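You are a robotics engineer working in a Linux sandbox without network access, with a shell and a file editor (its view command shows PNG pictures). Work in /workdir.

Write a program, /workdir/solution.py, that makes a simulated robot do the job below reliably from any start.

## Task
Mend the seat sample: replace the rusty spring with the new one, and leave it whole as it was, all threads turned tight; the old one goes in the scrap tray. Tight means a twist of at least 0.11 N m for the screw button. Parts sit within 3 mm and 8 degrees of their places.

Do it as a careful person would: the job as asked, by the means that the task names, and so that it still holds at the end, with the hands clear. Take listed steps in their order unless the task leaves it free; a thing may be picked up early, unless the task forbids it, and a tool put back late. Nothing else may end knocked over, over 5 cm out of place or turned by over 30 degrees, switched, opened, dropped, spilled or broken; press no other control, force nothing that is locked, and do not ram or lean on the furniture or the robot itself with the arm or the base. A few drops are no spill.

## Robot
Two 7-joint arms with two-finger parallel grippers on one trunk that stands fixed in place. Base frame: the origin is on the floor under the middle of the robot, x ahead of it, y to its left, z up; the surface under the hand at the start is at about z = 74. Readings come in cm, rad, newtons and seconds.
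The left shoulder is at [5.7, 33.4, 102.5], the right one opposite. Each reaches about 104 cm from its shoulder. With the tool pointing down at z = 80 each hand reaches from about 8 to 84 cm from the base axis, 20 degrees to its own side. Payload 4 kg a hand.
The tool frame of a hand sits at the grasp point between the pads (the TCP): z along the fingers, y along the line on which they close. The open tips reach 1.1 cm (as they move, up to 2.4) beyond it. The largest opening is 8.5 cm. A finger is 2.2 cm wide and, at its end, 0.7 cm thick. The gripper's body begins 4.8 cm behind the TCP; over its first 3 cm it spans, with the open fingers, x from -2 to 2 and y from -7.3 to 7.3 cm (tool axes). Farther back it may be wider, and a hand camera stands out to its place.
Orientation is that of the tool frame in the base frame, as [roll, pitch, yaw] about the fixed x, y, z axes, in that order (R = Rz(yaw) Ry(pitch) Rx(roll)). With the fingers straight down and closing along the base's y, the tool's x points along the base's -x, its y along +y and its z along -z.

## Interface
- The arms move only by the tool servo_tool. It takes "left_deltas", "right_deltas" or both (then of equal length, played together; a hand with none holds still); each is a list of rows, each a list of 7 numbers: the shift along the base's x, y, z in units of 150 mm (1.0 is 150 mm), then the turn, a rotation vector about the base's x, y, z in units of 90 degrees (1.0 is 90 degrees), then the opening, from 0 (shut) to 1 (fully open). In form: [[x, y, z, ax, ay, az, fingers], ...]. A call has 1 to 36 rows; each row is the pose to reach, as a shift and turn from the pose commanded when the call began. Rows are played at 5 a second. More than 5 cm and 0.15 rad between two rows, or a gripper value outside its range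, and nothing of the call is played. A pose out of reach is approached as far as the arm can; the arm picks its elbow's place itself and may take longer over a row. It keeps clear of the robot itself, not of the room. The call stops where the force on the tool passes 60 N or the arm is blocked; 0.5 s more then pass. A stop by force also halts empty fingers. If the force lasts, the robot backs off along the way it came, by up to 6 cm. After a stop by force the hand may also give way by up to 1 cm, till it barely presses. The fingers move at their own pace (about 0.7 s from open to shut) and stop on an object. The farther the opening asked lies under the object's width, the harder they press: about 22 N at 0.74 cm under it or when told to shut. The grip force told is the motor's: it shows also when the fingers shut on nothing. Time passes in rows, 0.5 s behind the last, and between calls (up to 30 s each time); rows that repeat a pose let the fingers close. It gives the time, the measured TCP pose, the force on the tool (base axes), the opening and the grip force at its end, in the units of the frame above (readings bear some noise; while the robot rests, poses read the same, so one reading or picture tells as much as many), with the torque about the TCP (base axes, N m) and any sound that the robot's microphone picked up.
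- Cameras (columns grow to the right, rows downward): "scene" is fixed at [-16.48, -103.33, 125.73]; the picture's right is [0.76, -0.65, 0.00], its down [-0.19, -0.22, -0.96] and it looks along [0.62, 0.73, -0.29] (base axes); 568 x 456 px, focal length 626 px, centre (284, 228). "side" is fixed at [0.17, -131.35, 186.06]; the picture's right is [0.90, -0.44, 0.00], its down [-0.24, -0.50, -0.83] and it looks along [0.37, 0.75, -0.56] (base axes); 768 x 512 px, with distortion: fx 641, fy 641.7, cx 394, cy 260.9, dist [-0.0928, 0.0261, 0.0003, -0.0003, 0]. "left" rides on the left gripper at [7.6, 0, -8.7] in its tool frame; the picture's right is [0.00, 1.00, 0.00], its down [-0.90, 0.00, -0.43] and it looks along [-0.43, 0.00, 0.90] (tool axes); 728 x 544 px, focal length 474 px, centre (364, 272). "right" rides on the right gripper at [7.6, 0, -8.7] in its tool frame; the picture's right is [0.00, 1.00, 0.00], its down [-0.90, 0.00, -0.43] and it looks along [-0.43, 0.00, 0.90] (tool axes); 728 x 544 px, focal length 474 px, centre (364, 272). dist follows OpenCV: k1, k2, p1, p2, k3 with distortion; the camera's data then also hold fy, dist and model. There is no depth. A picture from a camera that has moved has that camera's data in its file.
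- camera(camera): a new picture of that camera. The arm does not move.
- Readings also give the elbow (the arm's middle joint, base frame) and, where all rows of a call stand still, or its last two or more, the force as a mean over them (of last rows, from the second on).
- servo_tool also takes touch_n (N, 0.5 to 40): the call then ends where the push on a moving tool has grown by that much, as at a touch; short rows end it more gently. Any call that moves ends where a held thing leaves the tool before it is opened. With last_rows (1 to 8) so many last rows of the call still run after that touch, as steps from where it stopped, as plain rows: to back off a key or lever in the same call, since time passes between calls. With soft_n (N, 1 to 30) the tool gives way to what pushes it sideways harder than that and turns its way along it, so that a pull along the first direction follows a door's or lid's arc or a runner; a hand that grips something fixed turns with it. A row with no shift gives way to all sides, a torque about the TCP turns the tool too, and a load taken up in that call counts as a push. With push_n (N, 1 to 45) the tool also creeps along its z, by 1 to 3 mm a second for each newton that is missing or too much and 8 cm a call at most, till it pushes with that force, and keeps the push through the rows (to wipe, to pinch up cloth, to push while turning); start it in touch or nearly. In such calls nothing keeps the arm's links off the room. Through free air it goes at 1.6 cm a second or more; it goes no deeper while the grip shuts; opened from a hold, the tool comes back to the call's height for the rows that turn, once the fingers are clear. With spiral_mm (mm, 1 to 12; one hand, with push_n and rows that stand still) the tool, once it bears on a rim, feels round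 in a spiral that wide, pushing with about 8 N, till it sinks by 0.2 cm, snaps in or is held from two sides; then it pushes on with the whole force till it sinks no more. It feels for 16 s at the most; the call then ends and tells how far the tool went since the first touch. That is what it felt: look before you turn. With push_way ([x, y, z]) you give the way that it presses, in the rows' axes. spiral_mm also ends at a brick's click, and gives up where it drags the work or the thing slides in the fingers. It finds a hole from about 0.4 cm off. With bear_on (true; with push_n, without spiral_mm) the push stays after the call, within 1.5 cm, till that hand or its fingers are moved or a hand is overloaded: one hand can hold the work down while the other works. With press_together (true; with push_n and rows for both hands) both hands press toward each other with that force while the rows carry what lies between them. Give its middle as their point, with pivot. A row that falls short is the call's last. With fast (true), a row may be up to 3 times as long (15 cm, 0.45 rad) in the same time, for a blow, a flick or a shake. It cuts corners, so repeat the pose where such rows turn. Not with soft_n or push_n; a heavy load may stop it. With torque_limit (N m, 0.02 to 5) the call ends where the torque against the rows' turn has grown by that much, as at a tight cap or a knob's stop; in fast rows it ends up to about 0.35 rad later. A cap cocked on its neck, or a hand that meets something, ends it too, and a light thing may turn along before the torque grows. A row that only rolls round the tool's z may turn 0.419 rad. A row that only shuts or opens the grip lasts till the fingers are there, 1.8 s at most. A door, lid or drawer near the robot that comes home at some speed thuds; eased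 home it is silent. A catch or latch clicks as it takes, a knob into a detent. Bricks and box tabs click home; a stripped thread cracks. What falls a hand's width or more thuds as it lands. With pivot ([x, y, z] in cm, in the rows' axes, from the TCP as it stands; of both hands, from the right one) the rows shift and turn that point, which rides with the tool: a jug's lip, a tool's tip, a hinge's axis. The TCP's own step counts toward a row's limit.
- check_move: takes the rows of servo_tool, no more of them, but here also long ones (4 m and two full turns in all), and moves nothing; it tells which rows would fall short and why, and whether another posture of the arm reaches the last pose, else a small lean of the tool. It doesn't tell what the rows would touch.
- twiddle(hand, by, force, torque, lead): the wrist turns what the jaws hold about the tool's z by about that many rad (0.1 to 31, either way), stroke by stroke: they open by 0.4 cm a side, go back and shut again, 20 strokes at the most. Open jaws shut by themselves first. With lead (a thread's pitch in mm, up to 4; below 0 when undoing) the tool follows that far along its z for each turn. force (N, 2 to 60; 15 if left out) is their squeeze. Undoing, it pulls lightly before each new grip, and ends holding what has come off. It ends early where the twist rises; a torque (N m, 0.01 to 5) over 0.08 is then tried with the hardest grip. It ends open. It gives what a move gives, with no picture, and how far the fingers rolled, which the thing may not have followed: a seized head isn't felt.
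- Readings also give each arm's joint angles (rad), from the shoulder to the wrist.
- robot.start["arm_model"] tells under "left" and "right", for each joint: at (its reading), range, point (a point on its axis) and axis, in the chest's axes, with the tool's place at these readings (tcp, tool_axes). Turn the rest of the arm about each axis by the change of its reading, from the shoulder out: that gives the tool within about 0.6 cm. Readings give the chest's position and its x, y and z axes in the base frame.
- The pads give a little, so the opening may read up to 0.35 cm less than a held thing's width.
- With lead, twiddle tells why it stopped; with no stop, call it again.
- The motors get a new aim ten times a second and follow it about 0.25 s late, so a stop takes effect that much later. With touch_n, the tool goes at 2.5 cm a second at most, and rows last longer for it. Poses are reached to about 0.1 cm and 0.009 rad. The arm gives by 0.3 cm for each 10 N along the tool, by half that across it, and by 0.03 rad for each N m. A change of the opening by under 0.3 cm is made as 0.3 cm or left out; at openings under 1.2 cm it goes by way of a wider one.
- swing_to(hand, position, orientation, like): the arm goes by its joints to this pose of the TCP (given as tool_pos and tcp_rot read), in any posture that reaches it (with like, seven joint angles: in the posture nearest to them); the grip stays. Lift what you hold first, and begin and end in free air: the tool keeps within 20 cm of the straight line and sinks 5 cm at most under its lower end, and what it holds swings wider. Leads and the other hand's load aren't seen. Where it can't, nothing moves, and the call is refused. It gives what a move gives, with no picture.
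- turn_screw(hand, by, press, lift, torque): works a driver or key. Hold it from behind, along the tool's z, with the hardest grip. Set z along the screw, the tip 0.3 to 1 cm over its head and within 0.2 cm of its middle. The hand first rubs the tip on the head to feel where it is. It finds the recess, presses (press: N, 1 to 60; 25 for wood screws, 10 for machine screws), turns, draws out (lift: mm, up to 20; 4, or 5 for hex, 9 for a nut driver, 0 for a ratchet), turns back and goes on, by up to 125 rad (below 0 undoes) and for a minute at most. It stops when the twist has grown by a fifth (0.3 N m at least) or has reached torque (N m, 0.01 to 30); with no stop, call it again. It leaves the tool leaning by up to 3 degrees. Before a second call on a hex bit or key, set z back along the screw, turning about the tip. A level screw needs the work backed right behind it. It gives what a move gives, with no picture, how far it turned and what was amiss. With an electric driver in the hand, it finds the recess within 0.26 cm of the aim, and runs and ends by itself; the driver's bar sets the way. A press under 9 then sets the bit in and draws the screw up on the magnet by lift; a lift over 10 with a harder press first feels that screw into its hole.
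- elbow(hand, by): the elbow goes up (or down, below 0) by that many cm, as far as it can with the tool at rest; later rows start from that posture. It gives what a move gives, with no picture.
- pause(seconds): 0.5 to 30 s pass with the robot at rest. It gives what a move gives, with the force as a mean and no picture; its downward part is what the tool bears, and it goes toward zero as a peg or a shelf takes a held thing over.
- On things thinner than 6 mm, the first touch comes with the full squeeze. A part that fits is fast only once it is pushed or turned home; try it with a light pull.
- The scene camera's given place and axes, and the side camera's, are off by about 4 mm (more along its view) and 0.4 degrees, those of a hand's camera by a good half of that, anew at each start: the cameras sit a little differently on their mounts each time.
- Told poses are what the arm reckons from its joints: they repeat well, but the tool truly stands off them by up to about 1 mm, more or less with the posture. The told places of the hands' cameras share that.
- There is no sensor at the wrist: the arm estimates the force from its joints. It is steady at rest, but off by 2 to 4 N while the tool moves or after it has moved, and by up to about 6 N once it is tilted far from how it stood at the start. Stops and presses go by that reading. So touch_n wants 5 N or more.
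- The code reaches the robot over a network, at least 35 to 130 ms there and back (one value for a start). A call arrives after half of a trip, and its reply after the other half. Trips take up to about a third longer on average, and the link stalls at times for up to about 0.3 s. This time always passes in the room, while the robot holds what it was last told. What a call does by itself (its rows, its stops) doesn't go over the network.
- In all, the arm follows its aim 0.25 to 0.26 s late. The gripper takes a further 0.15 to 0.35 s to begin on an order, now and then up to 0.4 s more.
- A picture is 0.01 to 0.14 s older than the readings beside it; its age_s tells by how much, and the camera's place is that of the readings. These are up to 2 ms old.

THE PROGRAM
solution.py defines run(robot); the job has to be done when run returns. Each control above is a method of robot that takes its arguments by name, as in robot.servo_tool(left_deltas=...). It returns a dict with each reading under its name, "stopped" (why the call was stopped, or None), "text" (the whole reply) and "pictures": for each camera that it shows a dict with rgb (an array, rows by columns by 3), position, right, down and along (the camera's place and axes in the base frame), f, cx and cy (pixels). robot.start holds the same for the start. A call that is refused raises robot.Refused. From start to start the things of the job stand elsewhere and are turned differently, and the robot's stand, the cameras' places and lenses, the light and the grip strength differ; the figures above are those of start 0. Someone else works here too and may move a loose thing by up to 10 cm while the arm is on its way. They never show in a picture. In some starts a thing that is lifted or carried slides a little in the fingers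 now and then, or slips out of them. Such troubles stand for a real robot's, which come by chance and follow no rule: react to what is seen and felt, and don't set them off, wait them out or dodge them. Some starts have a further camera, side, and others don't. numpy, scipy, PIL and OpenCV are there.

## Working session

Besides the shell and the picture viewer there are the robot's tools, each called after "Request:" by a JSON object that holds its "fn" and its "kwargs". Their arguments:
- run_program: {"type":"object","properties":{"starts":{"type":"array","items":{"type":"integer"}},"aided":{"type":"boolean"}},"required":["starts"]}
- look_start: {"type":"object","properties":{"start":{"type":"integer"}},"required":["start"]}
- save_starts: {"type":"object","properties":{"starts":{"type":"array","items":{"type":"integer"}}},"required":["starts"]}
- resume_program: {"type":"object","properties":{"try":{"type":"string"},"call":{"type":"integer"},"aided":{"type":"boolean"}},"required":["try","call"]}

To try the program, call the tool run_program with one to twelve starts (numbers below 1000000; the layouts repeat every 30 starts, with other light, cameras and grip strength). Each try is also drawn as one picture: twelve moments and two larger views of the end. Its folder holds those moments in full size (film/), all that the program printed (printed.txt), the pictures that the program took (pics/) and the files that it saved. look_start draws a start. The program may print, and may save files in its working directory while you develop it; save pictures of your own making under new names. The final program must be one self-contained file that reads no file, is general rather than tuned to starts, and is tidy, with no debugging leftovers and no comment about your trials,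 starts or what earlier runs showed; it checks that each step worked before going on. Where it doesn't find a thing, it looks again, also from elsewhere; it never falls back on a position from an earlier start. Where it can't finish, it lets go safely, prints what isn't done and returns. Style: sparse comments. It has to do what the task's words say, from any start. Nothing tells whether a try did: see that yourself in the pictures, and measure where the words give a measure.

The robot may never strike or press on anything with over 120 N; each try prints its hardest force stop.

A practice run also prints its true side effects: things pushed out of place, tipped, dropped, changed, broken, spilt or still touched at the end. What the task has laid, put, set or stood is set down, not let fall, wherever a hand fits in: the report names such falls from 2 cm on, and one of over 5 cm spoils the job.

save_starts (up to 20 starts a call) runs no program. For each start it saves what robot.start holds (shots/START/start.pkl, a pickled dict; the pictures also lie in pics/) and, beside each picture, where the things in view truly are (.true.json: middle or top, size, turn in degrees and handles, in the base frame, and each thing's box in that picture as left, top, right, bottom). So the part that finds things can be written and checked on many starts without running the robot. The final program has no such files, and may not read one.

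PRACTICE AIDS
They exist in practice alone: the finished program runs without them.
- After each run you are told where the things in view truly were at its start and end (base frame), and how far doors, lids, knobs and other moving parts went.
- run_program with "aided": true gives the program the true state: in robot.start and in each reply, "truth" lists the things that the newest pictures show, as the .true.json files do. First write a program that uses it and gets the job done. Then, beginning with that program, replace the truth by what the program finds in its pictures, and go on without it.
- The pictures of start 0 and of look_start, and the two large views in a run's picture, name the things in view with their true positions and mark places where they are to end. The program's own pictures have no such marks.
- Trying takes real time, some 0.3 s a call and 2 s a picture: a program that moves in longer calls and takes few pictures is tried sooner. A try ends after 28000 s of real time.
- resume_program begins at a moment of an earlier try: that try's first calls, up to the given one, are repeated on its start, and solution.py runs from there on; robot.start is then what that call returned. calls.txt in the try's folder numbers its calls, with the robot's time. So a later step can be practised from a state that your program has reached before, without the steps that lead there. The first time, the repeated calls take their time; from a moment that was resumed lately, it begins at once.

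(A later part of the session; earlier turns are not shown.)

Request:
{"fn": "run_program", "kwargs": {"starts": [157,158,159,160,161,162,163,164,165,166,167,168]}}

```text
start 157: the program ran to its end; ended at 1505 s after 931 calls; force stops 0; side effects: none; picture: runs/041_start157/film.png
truly, at the start (base frame, cm): frame block middle [55.5, 31.3, 77.9], turned -90.0 degrees; frame block middle [55.5, 5.7, 77.9], turned -90.0 degrees; seat slat middle [55.5, 18.5, 80.1], turned -90.0 degrees; spring middle [55.5, 26.6, 83.2], turned -90.0 degrees; spring middle [57.6, 46.1, 77.0], turned 149.0 degrees; spring middle [55.5, 15.8, 83.2], turned -90.0 degrees; spring middle [55.5, 10.4, 83.2], turned -90.0 degrees; edge foam block middle [55.5, 31.3, 83.2], turned -90.0 degrees; edge foam block middle [55.5, 5.7, 83.2], turned -90.0 degrees; felt pad middle [55.5, 18.5, 86.8], turned -90.0 degrees; firm foam pad middle [55.5, 18.5, 88.3], turned -90.0 degrees; soft foam pad middle [55.5, 18.5, 90.0], turned -90.0 degrees; cover pad middle [55.5, 18.5, 91.7], turned -90.0 degrees; screw button middle [55.5, 31.3, 93.4], turned -90.0 degrees; screw button middle [55.5, 5.7, 93.4], turned -90.0 degrees; rusty spring middle [55.5, 21.2, 83.2], turned -90.0 degrees
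truly, at the end (base frame, cm): frame block middle [55.5, 31.3, 77.9], turned -90.0 degrees; frame block middle [55.5, 5.7, 77.9], turned -90.0 degrees; seat slat middle [55.5, 18.5, 80.1], turned -90.0 degrees; spring middle [55.5, 26.7, 83.1], turned -90.0 degrees; spring middle [55.5, 21.2, 83.1], turned 159.0 degrees; spring middle [55.5, 15.8, 83.1], turned -90.0 degrees; spring middle [55.5, 10.4, 83.1], turned -90.0 degrees; edge foam block middle [55.5, 31.3, 83.1], turned -90.0 degrees; edge foam block middle [55.5, 5.7, 83.1], turned -90.0 degrees; felt pad middle [55.5, 18.5, 86.7], turned -90.0 degrees; firm foam pad middle [55.4, 18.5, 88.2], turned -90.0 degrees; soft foam pad middle [55.4, 18.5, 89.9], turned -90.0 degrees; cover pad middle [55.4, 18.6, 91.6], turned -90.0 degrees; screw button middle [55.5, 31.3, 93.4], turned -24.0 degrees; screw button middle [55.5, 5.7, 93.4], turned 92.0 degrees; rusty spring middle [43.4, -8.4, 77.4], turned -90.0 degrees
Trying to screw on the left button: the left button is not between the fingers
Trying to screw on the left button: the left button is not where it was

start 158: the program ran to its end; ended at 1466 s after 884 calls; force stops 0; side effects: none; picture: runs/041_start158/film.png
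truly, at the start (base frame, cm): frame block middle [55.5, 26.3, 77.9], turned -90.0 degrees; frame block middle [55.5, 0.7, 77.9], turned -90.0 degrees; seat slat middle [55.5, 13.5, 80.1], turned -90.0 degrees; spring middle [55.5, 21.6, 83.2], turned -90.0 degrees; spring middle [43.5, 40.0, 77.0], turned 77.0 degrees; spring middle [55.5, 10.8, 83.2], turned -90.0 degrees; spring middle [55.5, 5.4, 83.2], turned -90.0 degrees; edge foam block middle [55.5, 26.3, 83.2], turned -90.0 degrees; edge foam block middle [55.5, 0.7, 83.2], turned -90.0 degrees; felt pad middle [55.5, 13.5, 86.8], turned -90.0 degrees; firm foam pad middle [55.5, 13.5, 88.3], turned -90.0 degrees; soft foam pad middle [55.5, 13.5, 90.0], turned -90.0 degrees; cover pad middle [55.5, 13.5, 91.7], turned -90.0 degrees; screw button middle [55.5, 26.3, 93.4], turned -90.0 degrees; screw button middle [55.5, 0.7, 93.4], turned -90.0 degrees; rusty spring middle [55.5, 16.2, 83.2], turned -90.0 degrees
truly, at the end (base frame, cm): frame block middle [55.5, 26.3, 77.9], turned -90.0 degrees; frame block middle [55.5, 0.7, 77.9], turned -90.0 degrees; seat slat middle [55.5, 13.5, 80.1], turned -90.0 degrees; spring middle [55.5, 21.6, 83.1], turned -90.0 degrees; spring middle [55.5, 16.3, 83.1], turned 78.0 degrees; spring middle [55.5, 10.8, 83.1], turned -90.0 degrees; spring middle [55.5, 5.4, 83.1], turned -90.0 degrees; edge foam block middle [55.5, 26.4, 83.1], turned -90.0 degrees; edge foam block middle [55.5, 0.7, 83.1], turned -90.0 degrees; felt pad middle [55.5, 13.5, 86.7], turned -90.0 degrees; firm foam pad middle [55.4, 13.6, 88.2], turned -90.0 degrees; soft foam pad middle [55.4, 13.5, 89.9], turned -90.0 degrees; cover pad middle [55.4, 13.6, 91.6], turned -90.0 degrees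; screw button middle [55.5, 26.3, 93.4], turned -12.0 degrees; screw button middle [55.5, 0.7, 93.4], turned 142.0 degrees; rusty spring middle [43.8, -13.6, 77.4], turned -84.0 degrees

start 159: the program ran to its end; ended at 1541 s after 971 calls; force stops 0; side effects: none; picture: runs/041_start159/film.png
truly, at the start (base frame, cm): frame block middle [60.5, 21.3, 77.9], turned -90.0 degrees; frame block middle [60.5, -4.3, 77.9], turned -90.0 degrees; seat slat middle [60.5, 8.5, 80.1], turned -90.0 degrees; spring middle [60.5, 16.6, 83.2], turned -90.0 degrees; spring middle [48.1, 7.4, 77.0], turned 60.0 degrees; spring middle [60.5, 5.8, 83.2], turned -90.0 degrees; spring middle [60.5, 0.4, 83.2], turned -90.0 degrees; edge foam block middle [60.5, 21.3, 83.2], turned -90.0 degrees; edge foam block middle [60.5, -4.3, 83.2], turned -90.0 degrees; felt pad middle [60.5, 8.5, 86.8], turned -90.0 degrees; firm foam pad middle [60.5, 8.5, 88.3], turned -90.0 degrees; soft foam pad middle [60.5, 8.5, 90.0], turned -90.0 degrees; cover pad middle [60.5, 8.5, 91.7], turned -90.0 degrees; screw button middle [60.5, 21.3, 93.4], turned -90.0 degrees; screw button middle [60.5, -4.3, 93.4], turned -90.0 degrees; rusty spring middle [60.5, 11.2, 83.2], turned -90.0 degrees
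truly, at the end (base frame, cm): frame block middle [60.5, 21.3, 77.9], turned -90.0 degrees; frame block middle [60.5, -4.3, 77.9], turned -90.0 degrees; seat slat middle [60.5, 8.5, 80.1], turned -90.0 degrees; spring middle [60.5, 16.6, 83.1], turned -90.0 degrees; spring middle [60.5, 11.2, 83.1], turned 70.0 degrees; spring middle [60.5, 5.8, 83.1], turned -90.0 degrees; spring middle [60.5, 0.4, 83.1], turned -90.0 degrees; edge foam block middle [60.5, 21.3, 83.1], turned -90.0 degrees; edge foam block middle [60.5, -4.3, 83.1], turned -90.0 degrees; felt pad middle [60.5, 8.4, 86.7], turned -90.0 degrees; firm foam pad middle [60.5, 8.6, 88.2], turned -90.0 degrees; soft foam pad middle [60.5, 8.6, 89.9], turned -90.0 degrees; cover pad middle [60.4, 8.6, 91.6], turned -90.0 degrees; screw button middle [60.5, 21.3, 93.4], turned -18.0 degrees; screw button middle [60.5, -4.3, 93.4], turned -13.0 degrees; rusty spring middle [48.8, -18.5, 77.4], turned -90.0 degrees
Trying to take off the firm foam pad: the firm foam pad is not in the hand

start 160: the program ran to its end; ended at 1651 s after 1083 calls; force stops 0; side effects: none; picture: runs/041_start160/film.png
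truly, at the start (base frame, cm): frame block middle [65.5, 21.3, 77.9], turned -90.0 degrees; frame block middle [65.5, -4.3, 77.9], turned -90.0 degrees; seat slat middle [65.5, 8.5, 80.1], turned -90.0 degrees; spring middle [65.5, 16.6, 83.2], turned -90.0 degrees; spring middle [57.1, 37.0, 77.0], turned 124.0 degrees; spring middle [65.5, 5.8, 83.2], turned -90.0 degrees; spring middle [65.5, 0.4, 83.2], turned -90.0 degrees; edge foam block middle [65.5, 21.3, 83.2], turned -90.0 degrees; edge foam block middle [65.5, -4.3, 83.2], turned -90.0 degrees; felt pad middle [65.5, 8.5, 86.8], turned -90.0 degrees; firm foam pad middle [65.5, 8.5, 88.3], turned -90.0 degrees; soft foam pad middle [65.5, 8.5, 90.0], turned -90.0 degrees; cover pad middle [65.5, 8.5, 91.7], turned -90.0 degrees; screw button middle [65.5, 21.3, 93.4], turned -90.0 degrees; screw button middle [65.5, -4.3, 93.4], turned -90.0 degrees; rusty spring middle [65.5, 11.2, 83.2], turned -90.0 degrees
truly, at the end (base frame, cm): frame block middle [65.5, 21.3, 77.9], turned -90.0 degrees; frame block middle [65.5, -4.3, 77.9], turned -90.0 degrees; seat slat middle [65.5, 8.5, 80.1], turned -90.0 degrees; spring middle [65.5, 16.6, 83.1], turned -90.0 degrees; spring middle [65.5, 11.2, 83.1], turned -151.0 degrees; spring middle [65.5, 5.8, 83.1], turned -90.0 degrees; spring middle [65.5, 0.4, 83.1], turned -90.0 degrees; edge foam block middle [65.5, 21.3, 83.1], turned -90.0 degrees; edge foam block middle [65.5, -4.3, 83.1], turned -90.0 degrees; felt pad middle [65.5, 8.5, 86.7], turned -90.0 degrees; firm foam pad middle [65.5, 8.6, 88.2], turned -90.0 degrees; soft foam pad middle [65.5, 8.5, 89.9], turned -90.0 degrees; cover pad middle [65.5, 8.5, 91.6], turned -90.0 degrees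; screw button middle [65.5, 21.3, 93.4], turned 52.0 degrees; screw button middle [65.5, -4.3, 93.4], turned -84.0 degrees; rusty spring middle [53.8, -18.4, 77.4], turned -84.0 degrees
Trying to put back the felt pad: the felt pad sticks on the rods
Trying to put back the felt pad: the felt pad sticks on the rods

start 161: the program ran to its end; ended at 1408 s after 901 calls; force stops 0; side effects: none; picture: runs/041_start161/film.png
truly, at the start (base frame, cm): frame block middle [60.5, 26.3, 77.9], turned -90.0 degrees; frame block middle [60.5, 0.7, 77.9], turned -90.0 degrees; seat slat middle [60.5, 13.5, 80.1], turned -90.0 degrees; spring middle [60.5, 21.6, 83.2], turned -90.0 degrees; spring middle [43.9, 27.8, 77.0], turned 84.0 degrees; spring middle [60.5, 10.8, 83.2], turned -90.0 degrees; spring middle [60.5, 5.4, 83.2], turned -90.0 degrees; edge foam block middle [60.5, 26.3, 83.2], turned -90.0 degrees; edge foam block middle [60.5, 0.7, 83.2], turned -90.0 degrees; felt pad middle [60.5, 13.5, 86.8], turned -90.0 degrees; firm foam pad middle [60.5, 13.5, 88.3], turned -90.0 degrees; soft foam pad middle [60.5, 13.5, 90.0], turned -90.0 degrees; cover pad middle [60.5, 13.5, 91.7], turned -90.0 degrees; screw button middle [60.5, 26.3, 93.4], turned -90.0 degrees; screw button middle [60.5, 0.7, 93.4], turned -90.0 degrees; rusty spring middle [60.5, 16.2, 83.2], turned -90.0 degrees
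truly, at the end (base frame, cm): frame block middle [60.5, 26.3, 77.9], turned -90.0 degrees; frame block middle [60.5, 0.7, 77.9], turned -90.0 degrees; seat slat middle [60.5, 13.5, 80.1], turned -90.0 degrees; spring middle [60.5, 21.6, 83.1], turned -90.0 degrees; spring middle [60.5, 16.3, 83.1], turned 44.0 degrees; spring middle [60.5, 10.8, 83.1], turned -90.0 degrees; spring middle [60.5, 5.4, 83.1], turned -90.0 degrees; edge foam block middle [60.5, 26.3, 83.1], turned -90.0 degrees; edge foam block middle [60.5, 0.7, 83.1], turned -90.0 degrees; felt pad middle [60.5, 13.5, 86.7], turned -90.0 degrees; firm foam pad middle [60.5, 13.6, 88.2], turned -90.0 degrees; soft foam pad middle [60.5, 13.5, 89.9], turned -90.0 degrees; cover pad middle [60.5, 13.5, 91.6], turned -90.0 degrees; screw button middle [60.5, 26.3, 93.4], turned 47.0 degrees; screw button middle [60.5, 0.7, 93.4], turned 105.0 degrees; rusty spring middle [48.7, -13.5, 77.4], turned -90.0 degrees

start 162: the program ran to its end; ended at 1552 s after 964 calls; force stops 0; side effects: none; picture: runs/041_start162/film.png
truly, at the start (base frame, cm): frame block middle [60.5, 21.3, 77.9], turned -90.0 degrees; frame block middle [60.5, -4.3, 77.9], turned -90.0 degrees; seat slat middle [60.5, 8.5, 80.1], turned -90.0 degrees; spring middle [60.5, 16.6, 83.2], turned -90.0 degrees; spring middle [45.8, 27.3, 77.0], turned 168.0 degrees; spring middle [60.5, 5.8, 83.2], turned -90.0 degrees; spring middle [60.5, 0.4, 83.2], turned -90.0 degrees; edge foam block middle [60.5, 21.3, 83.2], turned -90.0 degrees; edge foam block middle [60.5, -4.3, 83.2], turned -90.0 degrees; felt pad middle [60.5, 8.5, 86.8], turned -90.0 degrees; firm foam pad middle [60.5, 8.5, 88.3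], turned -90.0 degrees; soft foam pad middle [60.5, 8.5, 90.0], turned -90.0 degrees; cover pad middle [60.5, 8.5, 91.7], turned -90.0 degrees; screw button middle [60.5, 21.3, 93.4], turned -90.0 degrees; screw button middle [60.5, -4.3, 93.4], turned -90.0 degrees; rusty spring middle [60.5, 11.2, 83.2], turned -90.0 degrees
truly, at the end (base frame, cm): frame block middle [60.5, 21.3, 77.9], turned -90.0 degrees; frame block middle [60.5, -4.3, 77.9], turned -90.0 degrees; seat slat middle [60.5, 8.5, 80.1], turned -90.0 degrees; spring middle [60.5, 16.6, 83.1], turned -90.0 degrees; spring middle [60.6, 11.2, 83.1], turned 168.0 degrees; spring middle [60.5, 5.8, 83.1], turned -90.0 degrees; spring middle [60.5, 0.4, 83.1], turned -90.0 degrees; edge foam block middle [60.5, 21.3, 83.1], turned -90.0 degrees; edge foam block middle [60.5, -4.3, 83.1], turned -90.0 degrees; felt pad middle [60.5, 8.4, 86.7], turned -90.0 degrees; firm foam pad middle [60.5, 8.4, 88.2], turned -90.0 degrees; soft foam pad middle [60.4, 8.6, 89.9], turned -90.0 degrees; cover pad middle [60.5, 8.6, 91.6], turned -90.0 degrees; screw button middle [60.5, 21.3, 93.4], turned -77.0 degrees; screw button middle [60.5, -4.3, 93.4], turned -15.0 degrees; rusty spring middle [48.7, -18.5, 77.4], turned -90.0 degrees

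start 163: the program ran to its end; ended at 1143 s after 701 calls; force stops 0; side effects: none; picture: runs/041_start163/film.png
truly, at the start (base frame, cm): frame block middle [55.5, 21.3, 77.9], turned -90.0 degrees; frame block middle [55.5, -4.3, 77.9], turned -90.0 degrees; seat slat middle [55.5, 8.5, 80.1], turned -90.0 degrees; spring middle [55.5, 16.6, 83.2], turned -90.0 degrees; spring middle [37.6, 14.2, 77.0], turned -128.0 degrees; spring middle [55.5, 5.8, 83.2], turned -90.0 degrees; spring middle [55.5, 0.4, 83.2], turned -90.0 degrees; edge foam block middle [55.5, 21.3, 83.2], turned -90.0 degrees; edge foam block middle [55.5, -4.3, 83.2], turned -90.0 degrees; felt pad middle [55.5, 8.5, 86.8], turned -90.0 degrees; firm foam pad middle [55.5, 8.5, 88.3], turned -90.0 degrees; soft foam pad middle [55.5, 8.5, 90.0], turned -90.0 degrees; cover pad middle [55.5, 8.5, 91.7], turned -90.0 degrees; screw button middle [55.5, 21.3, 93.4], turned -90.0 degrees; screw button middle [55.5, -4.3, 93.4], turned -90.0 degrees; rusty spring middle [55.5, 11.2, 83.2], turned -90.0 degrees
truly, at the end (base frame, cm): frame block middle [55.5, 21.3, 77.9], turned -90.0 degrees; frame block middle [55.5, -4.3, 77.9], turned -90.0 degrees; seat slat middle [55.5, 8.5, 80.1], turned -90.0 degrees; spring middle [55.5, 16.6, 83.2], turned -90.0 degrees; spring middle [55.5, 11.2, 83.2], turned -128.0 degrees; spring middle [55.5, 5.8, 83.2], turned -90.0 degrees; spring middle [55.5, 0.4, 83.2], turned -90.0 degrees; edge foam block middle [55.5, 21.3, 83.2], turned -90.0 degrees; edge foam block middle [55.5, -4.3, 83.2], turned -90.0 degrees; felt pad middle [82.1, 13.7, 75.7], turned -115.0 degrees; firm foam pad middle [76.2, 11.2, 75.8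], turned -116.0 degrees; soft foam pad middle [72.8, 17.6, 76.6], turned -116.0 degrees; cover pad middle [72.9, 17.5, 74.9], turned -116.0 degrees; screw button middle [55.0, 34.0, 74.9], turned 1.0 degrees; screw button middle [55.9, -17.9, 74.9], turned -43.0 degrees; rusty spring middle [43.8, -18.5, 77.4], turned -90.0 degrees
Trying to put back the felt pad: the felt pad is not where it was
Trying to put back the felt pad: the felt pad is not where it was
Trying to put back the felt pad: the felt pad is not where it was
Trying to put back the felt pad: the felt pad lies where no hand can take it
Trying to put back the felt pad: the felt pad lies where no hand can take it
Trying to put back the felt pad: the felt pad lies where no hand can take it
Trying to put back the felt pad: the felt pad lies where no hand can take it
Trying to put back the felt pad: the felt pad lies where no hand can take it
Not done: put back the felt pad; put back the firm foam pad; put back the soft foam pad; put back the cover pad; screw on the left button; screw on the right button

start 164: the program ran to its end; ended at 1534 s after 963 calls; force stops 0; side effects: none; picture: runs/041_start164/film.png
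truly, at the start (base frame, cm): frame block middle [60.5, 21.3, 77.9], turned -90.0 degrees; frame block middle [60.5, -4.3, 77.9], turned -90.0 degrees; seat slat middle [60.5, 8.5, 80.1], turned -90.0 degrees; spring middle [60.5, 16.6, 83.2], turned -90.0 degrees; spring middle [49.8, 25.4, 77.0], turned 148.0 degrees; spring middle [60.5, 5.8, 83.2], turned -90.0 degrees; spring middle [60.5, 0.4, 83.2], turned -90.0 degrees; edge foam block middle [60.5, 21.3, 83.2], turned -90.0 degrees; edge foam block middle [60.5, -4.3, 83.2], turned -90.0 degrees; felt pad middle [60.5, 8.5, 86.8], turned -90.0 degrees; firm foam pad middle [60.5, 8.5, 88.3], turned -90.0 degrees; soft foam pad middle [60.5, 8.5, 90.0], turned -90.0 degrees; cover pad middle [60.5, 8.5, 91.7], turned -90.0 degrees; screw button middle [60.5, 21.3, 93.4], turned -90.0 degrees; screw button middle [60.5, -4.3, 93.4], turned -90.0 degrees; rusty spring middle [60.5, 11.2, 83.2], turned -90.0 degrees
truly, at the end (base frame, cm): frame block middle [60.5, 21.3, 77.9], turned -90.0 degrees; frame block middle [60.5, -4.3, 77.9], turned -90.0 degrees; seat slat middle [60.5, 8.5, 80.1], turned -90.0 degrees; spring middle [60.5, 16.6, 83.1], turned -90.0 degrees; spring middle [60.5, 11.1, 83.1], turned -151.0 degrees; spring middle [60.5, 5.8, 83.1], turned -90.0 degrees; spring middle [60.5, 0.4, 83.1], turned -90.0 degrees; edge foam block middle [60.6, 21.4, 83.1], turned -90.0 degrees; edge foam block middle [60.5, -4.3, 83.1], turned -90.0 degrees; felt pad middle [60.5, 8.5, 86.7], turned -90.0 degrees; firm foam pad middle [60.5, 8.4, 88.2], turned -90.0 degrees; soft foam pad middle [60.5, 8.5, 89.9], turned -90.0 degrees; cover pad middle [60.5, 8.5, 91.6], turned -90.0 degrees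; screw button middle [60.5, 21.3, 93.4], turned -42.0 degrees; screw button middle [60.5, -4.3, 93.4], turned -20.0 degrees; rusty spring middle [48.8, -18.4, 77.4], turned -95.0 degrees

start 165: the program ran to its end; ended at 1421 s after 886 calls; force stops 0; side effects: none; picture: runs/041_start165/film.png
truly, at the start (base frame, cm): frame block middle [60.5, 31.3, 77.9], turned -90.0 degrees; frame block middle [60.5, 5.7, 77.9], turned -90.0 degrees; seat slat middle [60.5, 18.5, 80.1], turned -90.0 degrees; spring middle [60.5, 26.6, 83.2], turned -90.0 degrees; spring middle [53.4, 41.1, 77.0], turned -11.0 degrees; spring middle [60.5, 15.8, 83.2], turned -90.0 degrees; spring middle [60.5, 10.4, 83.2], turned -90.0 degrees; edge foam block middle [60.5, 31.3, 83.2], turned -90.0 degrees; edge foam block middle [60.5, 5.7, 83.2], turned -90.0 degrees; felt pad middle [60.5, 18.5, 86.8], turned -90.0 degrees; firm foam pad middle [60.5, 18.5, 88.3], turned -90.0 degrees; soft foam pad middle [60.5, 18.5, 90.0], turned -90.0 degrees; cover pad middle [60.5, 18.5, 91.7], turned -90.0 degrees; screw button middle [60.5, 31.3, 93.4], turned -90.0 degrees; screw button middle [60.5, 5.7, 93.4], turned -90.0 degrees; rusty spring middle [60.5, 21.2, 83.2], turned -90.0 degrees
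truly, at the end (base frame, cm): frame block middle [60.5, 31.3, 77.9], turned -90.0 degrees; frame block middle [60.5, 5.7, 77.9], turned -90.0 degrees; seat slat middle [60.5, 18.5, 80.1], turned -90.0 degrees; spring middle [60.5, 26.6, 83.1], turned -90.0 degrees; spring middle [60.6, 21.2, 83.1], turned 9.0 degrees; spring middle [60.5, 15.8, 83.1], turned -90.0 degrees; spring middle [60.5, 10.4, 83.1], turned -90.0 degrees; edge foam block middle [60.5, 31.3, 83.1], turned -90.0 degrees; edge foam block middle [60.5, 5.7, 83.1], turned -90.0 degrees; felt pad middle [60.5, 18.4, 86.7], turned -90.0 degrees; firm foam pad middle [60.5, 18.5, 88.2], turned -90.0 degrees; soft foam pad middle [60.6, 18.5, 89.9], turned -90.0 degrees; cover pad middle [60.6, 18.4, 91.6], turned -90.0 degrees; screw button middle [60.5, 31.3, 93.4], turned 7.0 degrees; screw button middle [60.5, 5.7, 93.4], turned 177.0 degrees; rusty spring middle [48.4, -8.7, 77.4], turned -89.0 degrees

start 166: the program ran to its end; ended at 1668 s after 1049 calls; force stops 0; side effects: none; picture: runs/041_start166/film.png
truly, at the start (base frame, cm): frame block middle [60.5, 21.3, 77.9], turned -90.0 degrees; frame block middle [60.5, -4.3, 77.9], turned -90.0 degrees; seat slat middle [60.5, 8.5, 80.1], turned -90.0 degrees; spring middle [60.5, 16.6, 83.2], turned -90.0 degrees; spring middle [73.2, 18.9, 77.0], turned -96.0 degrees; spring middle [60.5, 5.8, 83.2], turned -90.0 degrees; spring middle [60.5, 0.4, 83.2], turned -90.0 degrees; edge foam block middle [60.5, 21.3, 83.2], turned -90.0 degrees; edge foam block middle [60.5, -4.3, 83.2], turned -90.0 degrees; felt pad middle [60.5, 8.5, 86.8], turned -90.0 degrees; firm foam pad middle [60.5, 8.5, 88.3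], turned -90.0 degrees; soft foam pad middle [60.5, 8.5, 90.0], turned -90.0 degrees; cover pad middle [60.5, 8.5, 91.7], turned -90.0 degrees; screw button middle [60.5, 21.3, 93.4], turned -90.0 degrees; screw button middle [60.5, -4.3, 93.4], turned -90.0 degrees; rusty spring middle [60.5, 11.2, 83.2], turned -90.0 degrees
truly, at the end (base frame, cm): frame block middle [60.5, 21.3, 77.9], turned -90.0 degrees; frame block middle [60.5, -4.3, 77.9], turned -90.0 degrees; seat slat middle [60.5, 8.5, 80.1], turned -90.0 degrees; spring middle [60.5, 16.6, 83.1], turned -90.0 degrees; spring middle [60.5, 11.2, 83.1], turned -126.0 degrees; spring middle [60.5, 5.8, 83.1], turned -90.0 degrees; spring middle [60.5, 0.4, 83.1], turned -90.0 degrees; edge foam block middle [60.5, 21.3, 83.1], turned -90.0 degrees; edge foam block middle [60.5, -4.3, 83.1], turned -90.0 degrees; felt pad middle [60.5, 8.6, 86.7], turned -90.0 degrees; firm foam pad middle [60.5, 8.6, 88.2], turned -90.0 degrees; soft foam pad middle [60.4, 8.6, 89.9], turned -90.0 degrees; cover pad middle [60.5, 8.5, 91.6], turned -90.0 degrees; screw button middle [60.5, 21.3, 93.4], turned 111.0 degrees; screw button middle [60.5, -4.3, 93.4], turned -5.0 degrees; rusty spring middle [48.7, -18.6, 77.4], turned -90.0 degrees
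Trying to take off the soft foam pad: the soft foam pad is not in the hand
Trying to put back the firm foam pad: the firm foam pad sticks on the rods and slips in the fingers

start 167: the program ran to its end; ended at 1639 s after 1025 calls; force stops 0; side effects: none; picture: runs/041_start167/film.png
truly, at the start (base frame, cm): frame block middle [60.5, 21.3, 77.9], turned -90.0 degrees; frame block middle [60.5, -4.3, 77.9], turned -90.0 degrees; seat slat middle [60.5, 8.5, 80.1], turned -90.0 degrees; spring middle [60.5, 16.6, 83.2], turned -90.0 degrees; spring middle [50.0, 29.2, 77.0], turned 113.0 degrees; spring middle [60.5, 5.8, 83.2], turned -90.0 degrees; spring middle [60.5, 0.4, 83.2], turned -90.0 degrees; edge foam block middle [60.5, 21.3, 83.2], turned -90.0 degrees; edge foam block middle [60.5, -4.3, 83.2], turned -90.0 degrees; felt pad middle [60.5, 8.5, 86.8], turned -90.0 degrees; firm foam pad middle [60.5, 8.5, 88.3], turned -90.0 degrees; soft foam pad middle [60.5, 8.5, 90.0], turned -90.0 degrees; cover pad middle [60.5, 8.5, 91.7], turned -90.0 degrees; screw button middle [60.5, 21.3, 93.4], turned -90.0 degrees; screw button middle [60.5, -4.3, 93.4], turned -90.0 degrees; rusty spring middle [60.5, 11.2, 83.2], turned -90.0 degrees
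truly, at the end (base frame, cm): frame block middle [60.5, 21.3, 77.9], turned -90.0 degrees; frame block middle [60.5, -4.3, 77.9], turned -90.0 degrees; seat slat middle [60.5, 8.5, 80.1], turned -90.0 degrees; spring middle [60.5, 16.6, 83.1], turned -90.0 degrees; spring middle [60.4, 11.2, 83.1], turned 102.0 degrees; spring middle [60.5, 5.8, 83.1], turned -90.0 degrees; spring middle [60.5, 0.4, 83.1], turned -90.0 degrees; edge foam block middle [60.5, 21.3, 83.1], turned -90.0 degrees; edge foam block middle [60.5, -4.3, 83.1], turned -90.0 degrees; felt pad middle [60.4, 8.5, 86.7], turned -90.0 degrees; firm foam pad middle [60.5, 8.5, 88.2], turned -90.0 degrees; soft foam pad middle [60.4, 8.5, 89.9], turned -90.0 degrees; cover pad middle [60.4, 8.5, 91.6], turned -90.0 degrees; screw button middle [60.5, 21.3, 93.4], turned -72.0 degrees; screw button middle [60.5, -4.3, 93.4], turned -55.0 degrees; rusty spring middle [48.9, -18.5, 77.4], turned -90.0 degrees
Trying to take off the felt pad: the felt pad is not in the hand
Trying to screw on the right button: the right button has shifted in the fingers

start 168: the program ran to its end; ended at 1598 s after 1004 calls; force stops 0; side effects: none; picture: runs/041_start168/film.png
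truly, at the start (base frame, cm): frame block middle [65.5, 21.3, 77.9], turned -90.0 degrees; frame block middle [65.5, -4.3, 77.9], turned -90.0 degrees; seat slat middle [65.5, 8.5, 80.1], turned -90.0 degrees; spring middle [65.5, 16.6, 83.2], turned -90.0 degrees; spring middle [52.1, 17.4, 77.0], turned 67.0 degrees; spring middle [65.5, 5.8, 83.2], turned -90.0 degrees; spring middle [65.5, 0.4, 83.2], turned -90.0 degrees; edge foam block middle [65.5, 21.3, 83.2], turned -90.0 degrees; edge foam block middle [65.5, -4.3, 83.2], turned -90.0 degrees; felt pad middle [65.5, 8.5, 86.8], turned -90.0 degrees; firm foam pad middle [65.5, 8.5, 88.3], turned -90.0 degrees; soft foam pad middle [65.5, 8.5, 90.0], turned -90.0 degrees; cover pad middle [65.5, 8.5, 91.7], turned -90.0 degrees; screw button middle [65.5, 21.3, 93.4], turned -90.0 degrees; screw button middle [65.5, -4.3, 93.4], turned -90.0 degrees; rusty spring middle [65.5, 11.2, 83.2], turned -90.0 degrees
truly, at the end (base frame, cm): frame block middle [65.5, 21.3, 77.9], turned -90.0 degrees; frame block middle [65.5, -4.3, 77.9], turned -90.0 degrees; seat slat middle [65.5, 8.5, 80.1], turned -90.0 degrees; spring middle [65.5, 16.6, 83.1], turned -90.0 degrees; spring middle [65.6, 11.2, 83.1], turned 62.0 degrees; spring middle [65.5, 5.8, 83.1], turned -90.0 degrees; spring middle [65.5, 0.4, 83.1], turned -90.0 degrees; edge foam block middle [65.5, 21.3, 83.1], turned -90.0 degrees; edge foam block middle [65.5, -4.3, 83.1], turned -90.0 degrees; felt pad middle [65.5, 8.6, 86.7], turned -90.0 degrees; firm foam pad middle [65.5, 8.5, 88.2], turned -90.0 degrees; soft foam pad middle [65.4, 8.5, 89.9], turned -90.0 degrees; cover pad middle [65.4, 8.6, 91.6], turned -90.0 degrees; screw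 button middle [65.5, 21.3, 93.4], turned -16.0 degrees; screw button middle [65.5, -4.3, 93.4], turned -18.0 degrees; rusty spring middle [53.5, -18.5, 77.4], turned -90.0 degrees
Trying to fit the new spring: the new spring is not between the fingers
Trying to fit the new spring: the new spring is not where it was
```

```bash
cd /workdir && cmp solution.py dev/final_041.py && echo same && wc -l solution.py && ls runs | tail -15 && cat runs/041_start163/printed.txt && cat runs/041_start163/calls.txt | wc -l && ls runs/041_start163/pics | wc -l
```

```text
same
1880 solution.py
040_start202
040_start203
040_start207
041_start157
041_start158
041_start159
041_start160
041_start161
041_start162
041_start163
041_start164
041_start165
041_start166
041_start167
041_start168
Trying to put back the felt pad: the felt pad is not where it was
Trying to put back the felt pad: the felt pad is not where it was
Trying to put back the felt pad: the felt pad is not where it was
Trying to put back the felt pad: the felt pad lies where no hand can take it
Trying to put back the felt pad: the felt pad lies where no hand can take it
Trying to put back the felt pad: the felt pad lies where no hand can take it
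Trying to put back the felt pad: the felt pad lies where no hand can take it
Trying to put back the felt pad: the felt pad lies where no hand can take it
Not done: put back the felt pad; put back the firm foam pad; put back the soft foam pad; put back the cover pad; screw on the left button; screw on the right button
701
232
```

View /workdir/runs/041_start163/film.png

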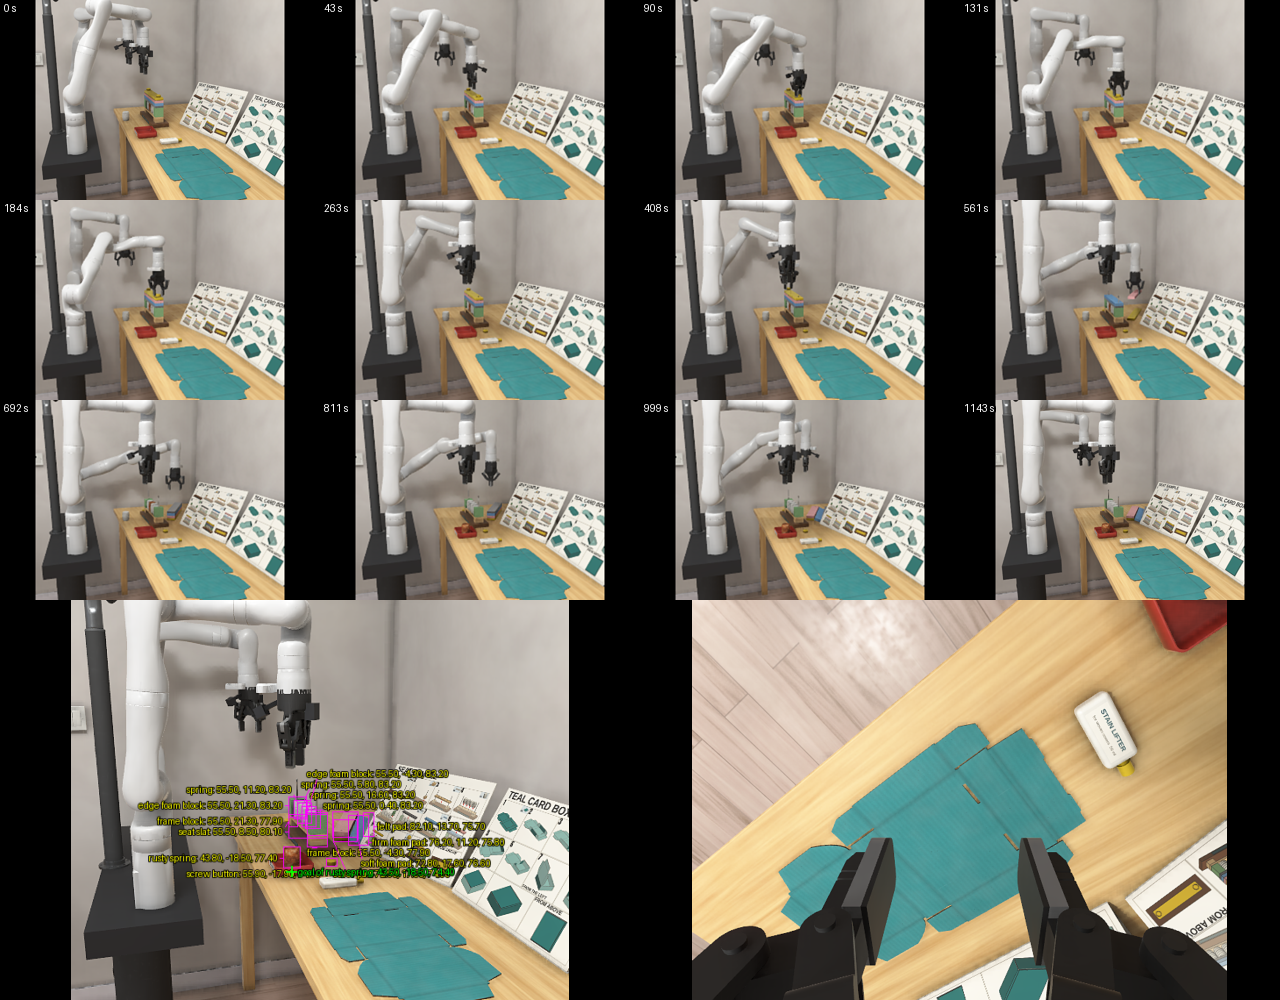

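```bash
cd /workdir && ls runs/041_start163/pics | grep png | tr '\n' ' '; echo; awk 'NR>=330 && NR<=520' runs/041_start163/calls.txt | cut -c1-200
```

```text
000_left.png 000_right.png 000_scene.png 000_side.png 001_left.png 002_left.png 004_right.png 005_right.png 011_left.png 028_right.png 155_right.png 161_right.png 168_left.png 319_left.png 325_left.png 329_left.png 332_left.png 335_left.png 340_left.png 347_left.png 349_left.png 351_left.png 353_left.png 360_left.png 367_left.png 370_left.png 372_left.png 374_left.png 379_left.png 387_left.png 389_left.png 391_left.png 393_left.png 395_left.png 397_left.png 404_left.png 411_left.png 414_left.png 416_left.png 418_left.png 423_left.png 431_left.png 433_left.png 435_left.png 437_left.png 439_left.png 441_left.png 443_left.png 445_left.png 451_left.png 460_left.png 463_left.png 465_left.png 467_left.png 472_left.png 479_left.png 481_left.png 484_left.png 486_left.png 488_left.png 490_left.png 492_left.png 494_left.png 496_left.png 502_left.png 511_left.png 514_left.png 516_left.png 518_left.png 524_left.png 532_left.png 537_left.png 544_left.png 548_left.png 551_left.png 558_left.png 567_left.png 570_left.png 572_left.png 577_left.png 581_left.png 583_left.png 589_left.png 603_left.png 605_left.png 611_left.png 630_left.png 638_left.png 641_left.png 643_left.png 645_left.png 650_left.png 654_left.png 656_left.png 662_left.png 681_left.png 689_left.png 692_left.png 694_left.png 696_left.png 700_left.png 704_left.png 706_left.png 713_left.png 716_left.png 718_left.png 724_left.png 728_left.png 730_left.png 736_left.png 739_left.png 741_left.png 747_left.png 751_left.png 753_left.png 759_left.png 
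330 526.6 s camera
331 527.7 s servo_tool
332 528.9 s servo_tool
333 529.9 s servo_tool
334 531.7 s servo_tool
335 531.8 s camera
336 533.2 s servo_tool
337 534.0 s servo_tool
338 534.8 s servo_tool
339 535.6 s servo_tool
340 536.4 s servo_tool
341 539.4 s servo_tool
342 539.5 s camera
343 542.5 s servo_tool
344 542.6 s camera
345 545.7 s servo_tool
346 545.8 s camera
347 548.9 s servo_tool
348 549.0 s camera
349 552.1 s servo_tool
350 552.2 s camera
351 555.3 s servo_tool
352 555.3 s camera
353 557.0 s servo_tool
354 557.8 s servo_tool
355 560.2 s servo_tool
356 561.4 s servo_tool
357 562.8 s servo_tool
358 562.9 s camera
359 564.4 s servo_tool
360 566.0 s servo_tool
361 567.1 s servo_tool
362 567.9 s servo_tool
363 569.1 s servo_tool
364 570.8 s servo_tool
365 570.9 s camera
366 572.5 s servo_tool
367 574.3 s servo_tool
368 574.4 s camera
369 576.0 s servo_tool
370 576.1 s camera
371 577.8 s servo_tool
372 577.9 s camera
373 578.9 s servo_tool
374 580.3 s servo_tool
375 581.3 s servo_tool
376 583.1 s servo_tool
377 583.1 s camera
378 585.0 s servo_tool
379 585.8 s servo_tool
380 586.6 s servo_tool
381 587.4 s servo_tool
382 588.2 s servo_tool
383 591.2 s servo_tool
384 591.3 s camera
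385 594.5 s servo_tool
386 594.6 s camera
387 597.7 s servo_tool
388 597.8 s camera
389 600.9 s servo_tool
390 601.0 s camera
391 604.0 s servo_tool
392 604.1 s camera
393 607.2 s servo_tool
394 607.3 s camera
395 610.4 s servo_tool
396 610.5 s camera
397 613.5 s servo_tool
398 613.6 s camera
399 615.3 s servo_tool
400 616.1 s servo_tool
401 618.1 s servo_tool
402 620.0 s servo_tool
403 621.4 s servo_tool
404 621.5 s camera
405 622.9 s servo_tool
406 625.0 s servo_tool
407 626.4 s servo_tool
408 627.2 s servo_tool
409 628.4 s servo_tool
410 629.2 s servo_tool
411 630.5 s servo_tool
412 630.6 s camera
413 632.0 s servo_tool
414 634.0 s servo_tool
415 634.1 s camera
416 635.8 s servo_tool
417 635.9 s camera
418 637.7 s servo_tool
419 637.8 s camera
420 638.8 s servo_tool
421 640.0 s servo_tool
422 641.2 s servo_tool
423 642.8 s servo_tool
424 642.9 s camera
425 644.4 s servo_tool
426 645.2 s servo_tool
427 646.0 s servo_tool
428 646.8 s servo_tool
429 647.5 s servo_tool
430 650.5 s servo_tool
431 650.6 s camera
432 653.7 s servo_tool
433 653.8 s camera
434 656.9 s servo_tool
435 657.0 s camera
436 660.1 s servo_tool
437 660.2 s camera
438 663.3 s servo_tool
439 663.4 s camera
440 666.4 s servo_tool
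441 666.5 s camera
442 669.6 s servo_tool
443 669.7 s camera
444 672.8 s servo_tool
445 672.9 s camera
446 675.9 s servo_tool
447 676.0 s camera
448 677.7 s servo_tool
449 678.5 s servo_tool
450 680.4 s servo_tool
451 681.6 s servo_tool
452 682.8 s servo_tool
453 682.9 s camera
454 684.4 s servo_tool
455 685.8 s servo_tool
456 687.2 s servo_tool
457 688.1 s servo_tool
458 689.3 s servo_tool
459 690.2 s servo_tool
460 691.7 s servo_tool
461 691.8 s camera
462 693.1 s servo_tool
463 695.3 s servo_tool
464 695.4 s camera
465 696.9 s servo_tool
466 697.0 s camera
467 698.6 s servo_tool
468 698.7 s camera
469 700.1 s servo_tool
470 701.1 s servo_tool
471 702.5 s servo_tool
472 703.6 s servo_tool
473 707.0 s servo_tool
474 707.1 s camera
475 708.0 s servo_tool
476 710.0 s servo_tool
477 711.5 s servo_tool
478 713.0 s servo_tool
479 716.0 s servo_tool
480 716.7 s servo_tool
481 717.7 s servo_tool
482 717.8 s camera
483 719.3 s servo_tool
484 720.1 s servo_tool
485 721.2 s servo_tool
486 723.0 s servo_tool
487 723.1 s camera
488 725.0 s servo_tool
489 726.4 s servo_tool
490 727.5 s servo_tool
491 728.5 s servo_tool
492 729.7 s servo_tool
493 729.8 s camera
494 731.0 s servo_tool
495 733.5 s servo_tool
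496 734.9 s servo_tool
497 735.0 s camera
498 735.9 s servo_tool
499 739.2 s servo_tool
500 739.4 s camera
501 740.2 s servo_tool
502 742.3 s servo_tool
503 743.9 s servo_tool
504 745.7 s servo_tool
505 747.8 s servo_tool
506 749.0 s servo_tool
507 749.1 s camera
508 752.0 s servo_tool
509 755.4 s servo_tool
510 757.0 s servo_tool
511 757.8 s servo_tool
512 759.1 s servo_tool
513 760.1 s servo_tool
514 761.3 s servo_tool
515 762.5 s servo_tool
516 762.6 s camera
517 763.4 s servo_tool
518 764.8 s servo_tool
519 764.9 s camera
520 766.5 s servo_tool
```

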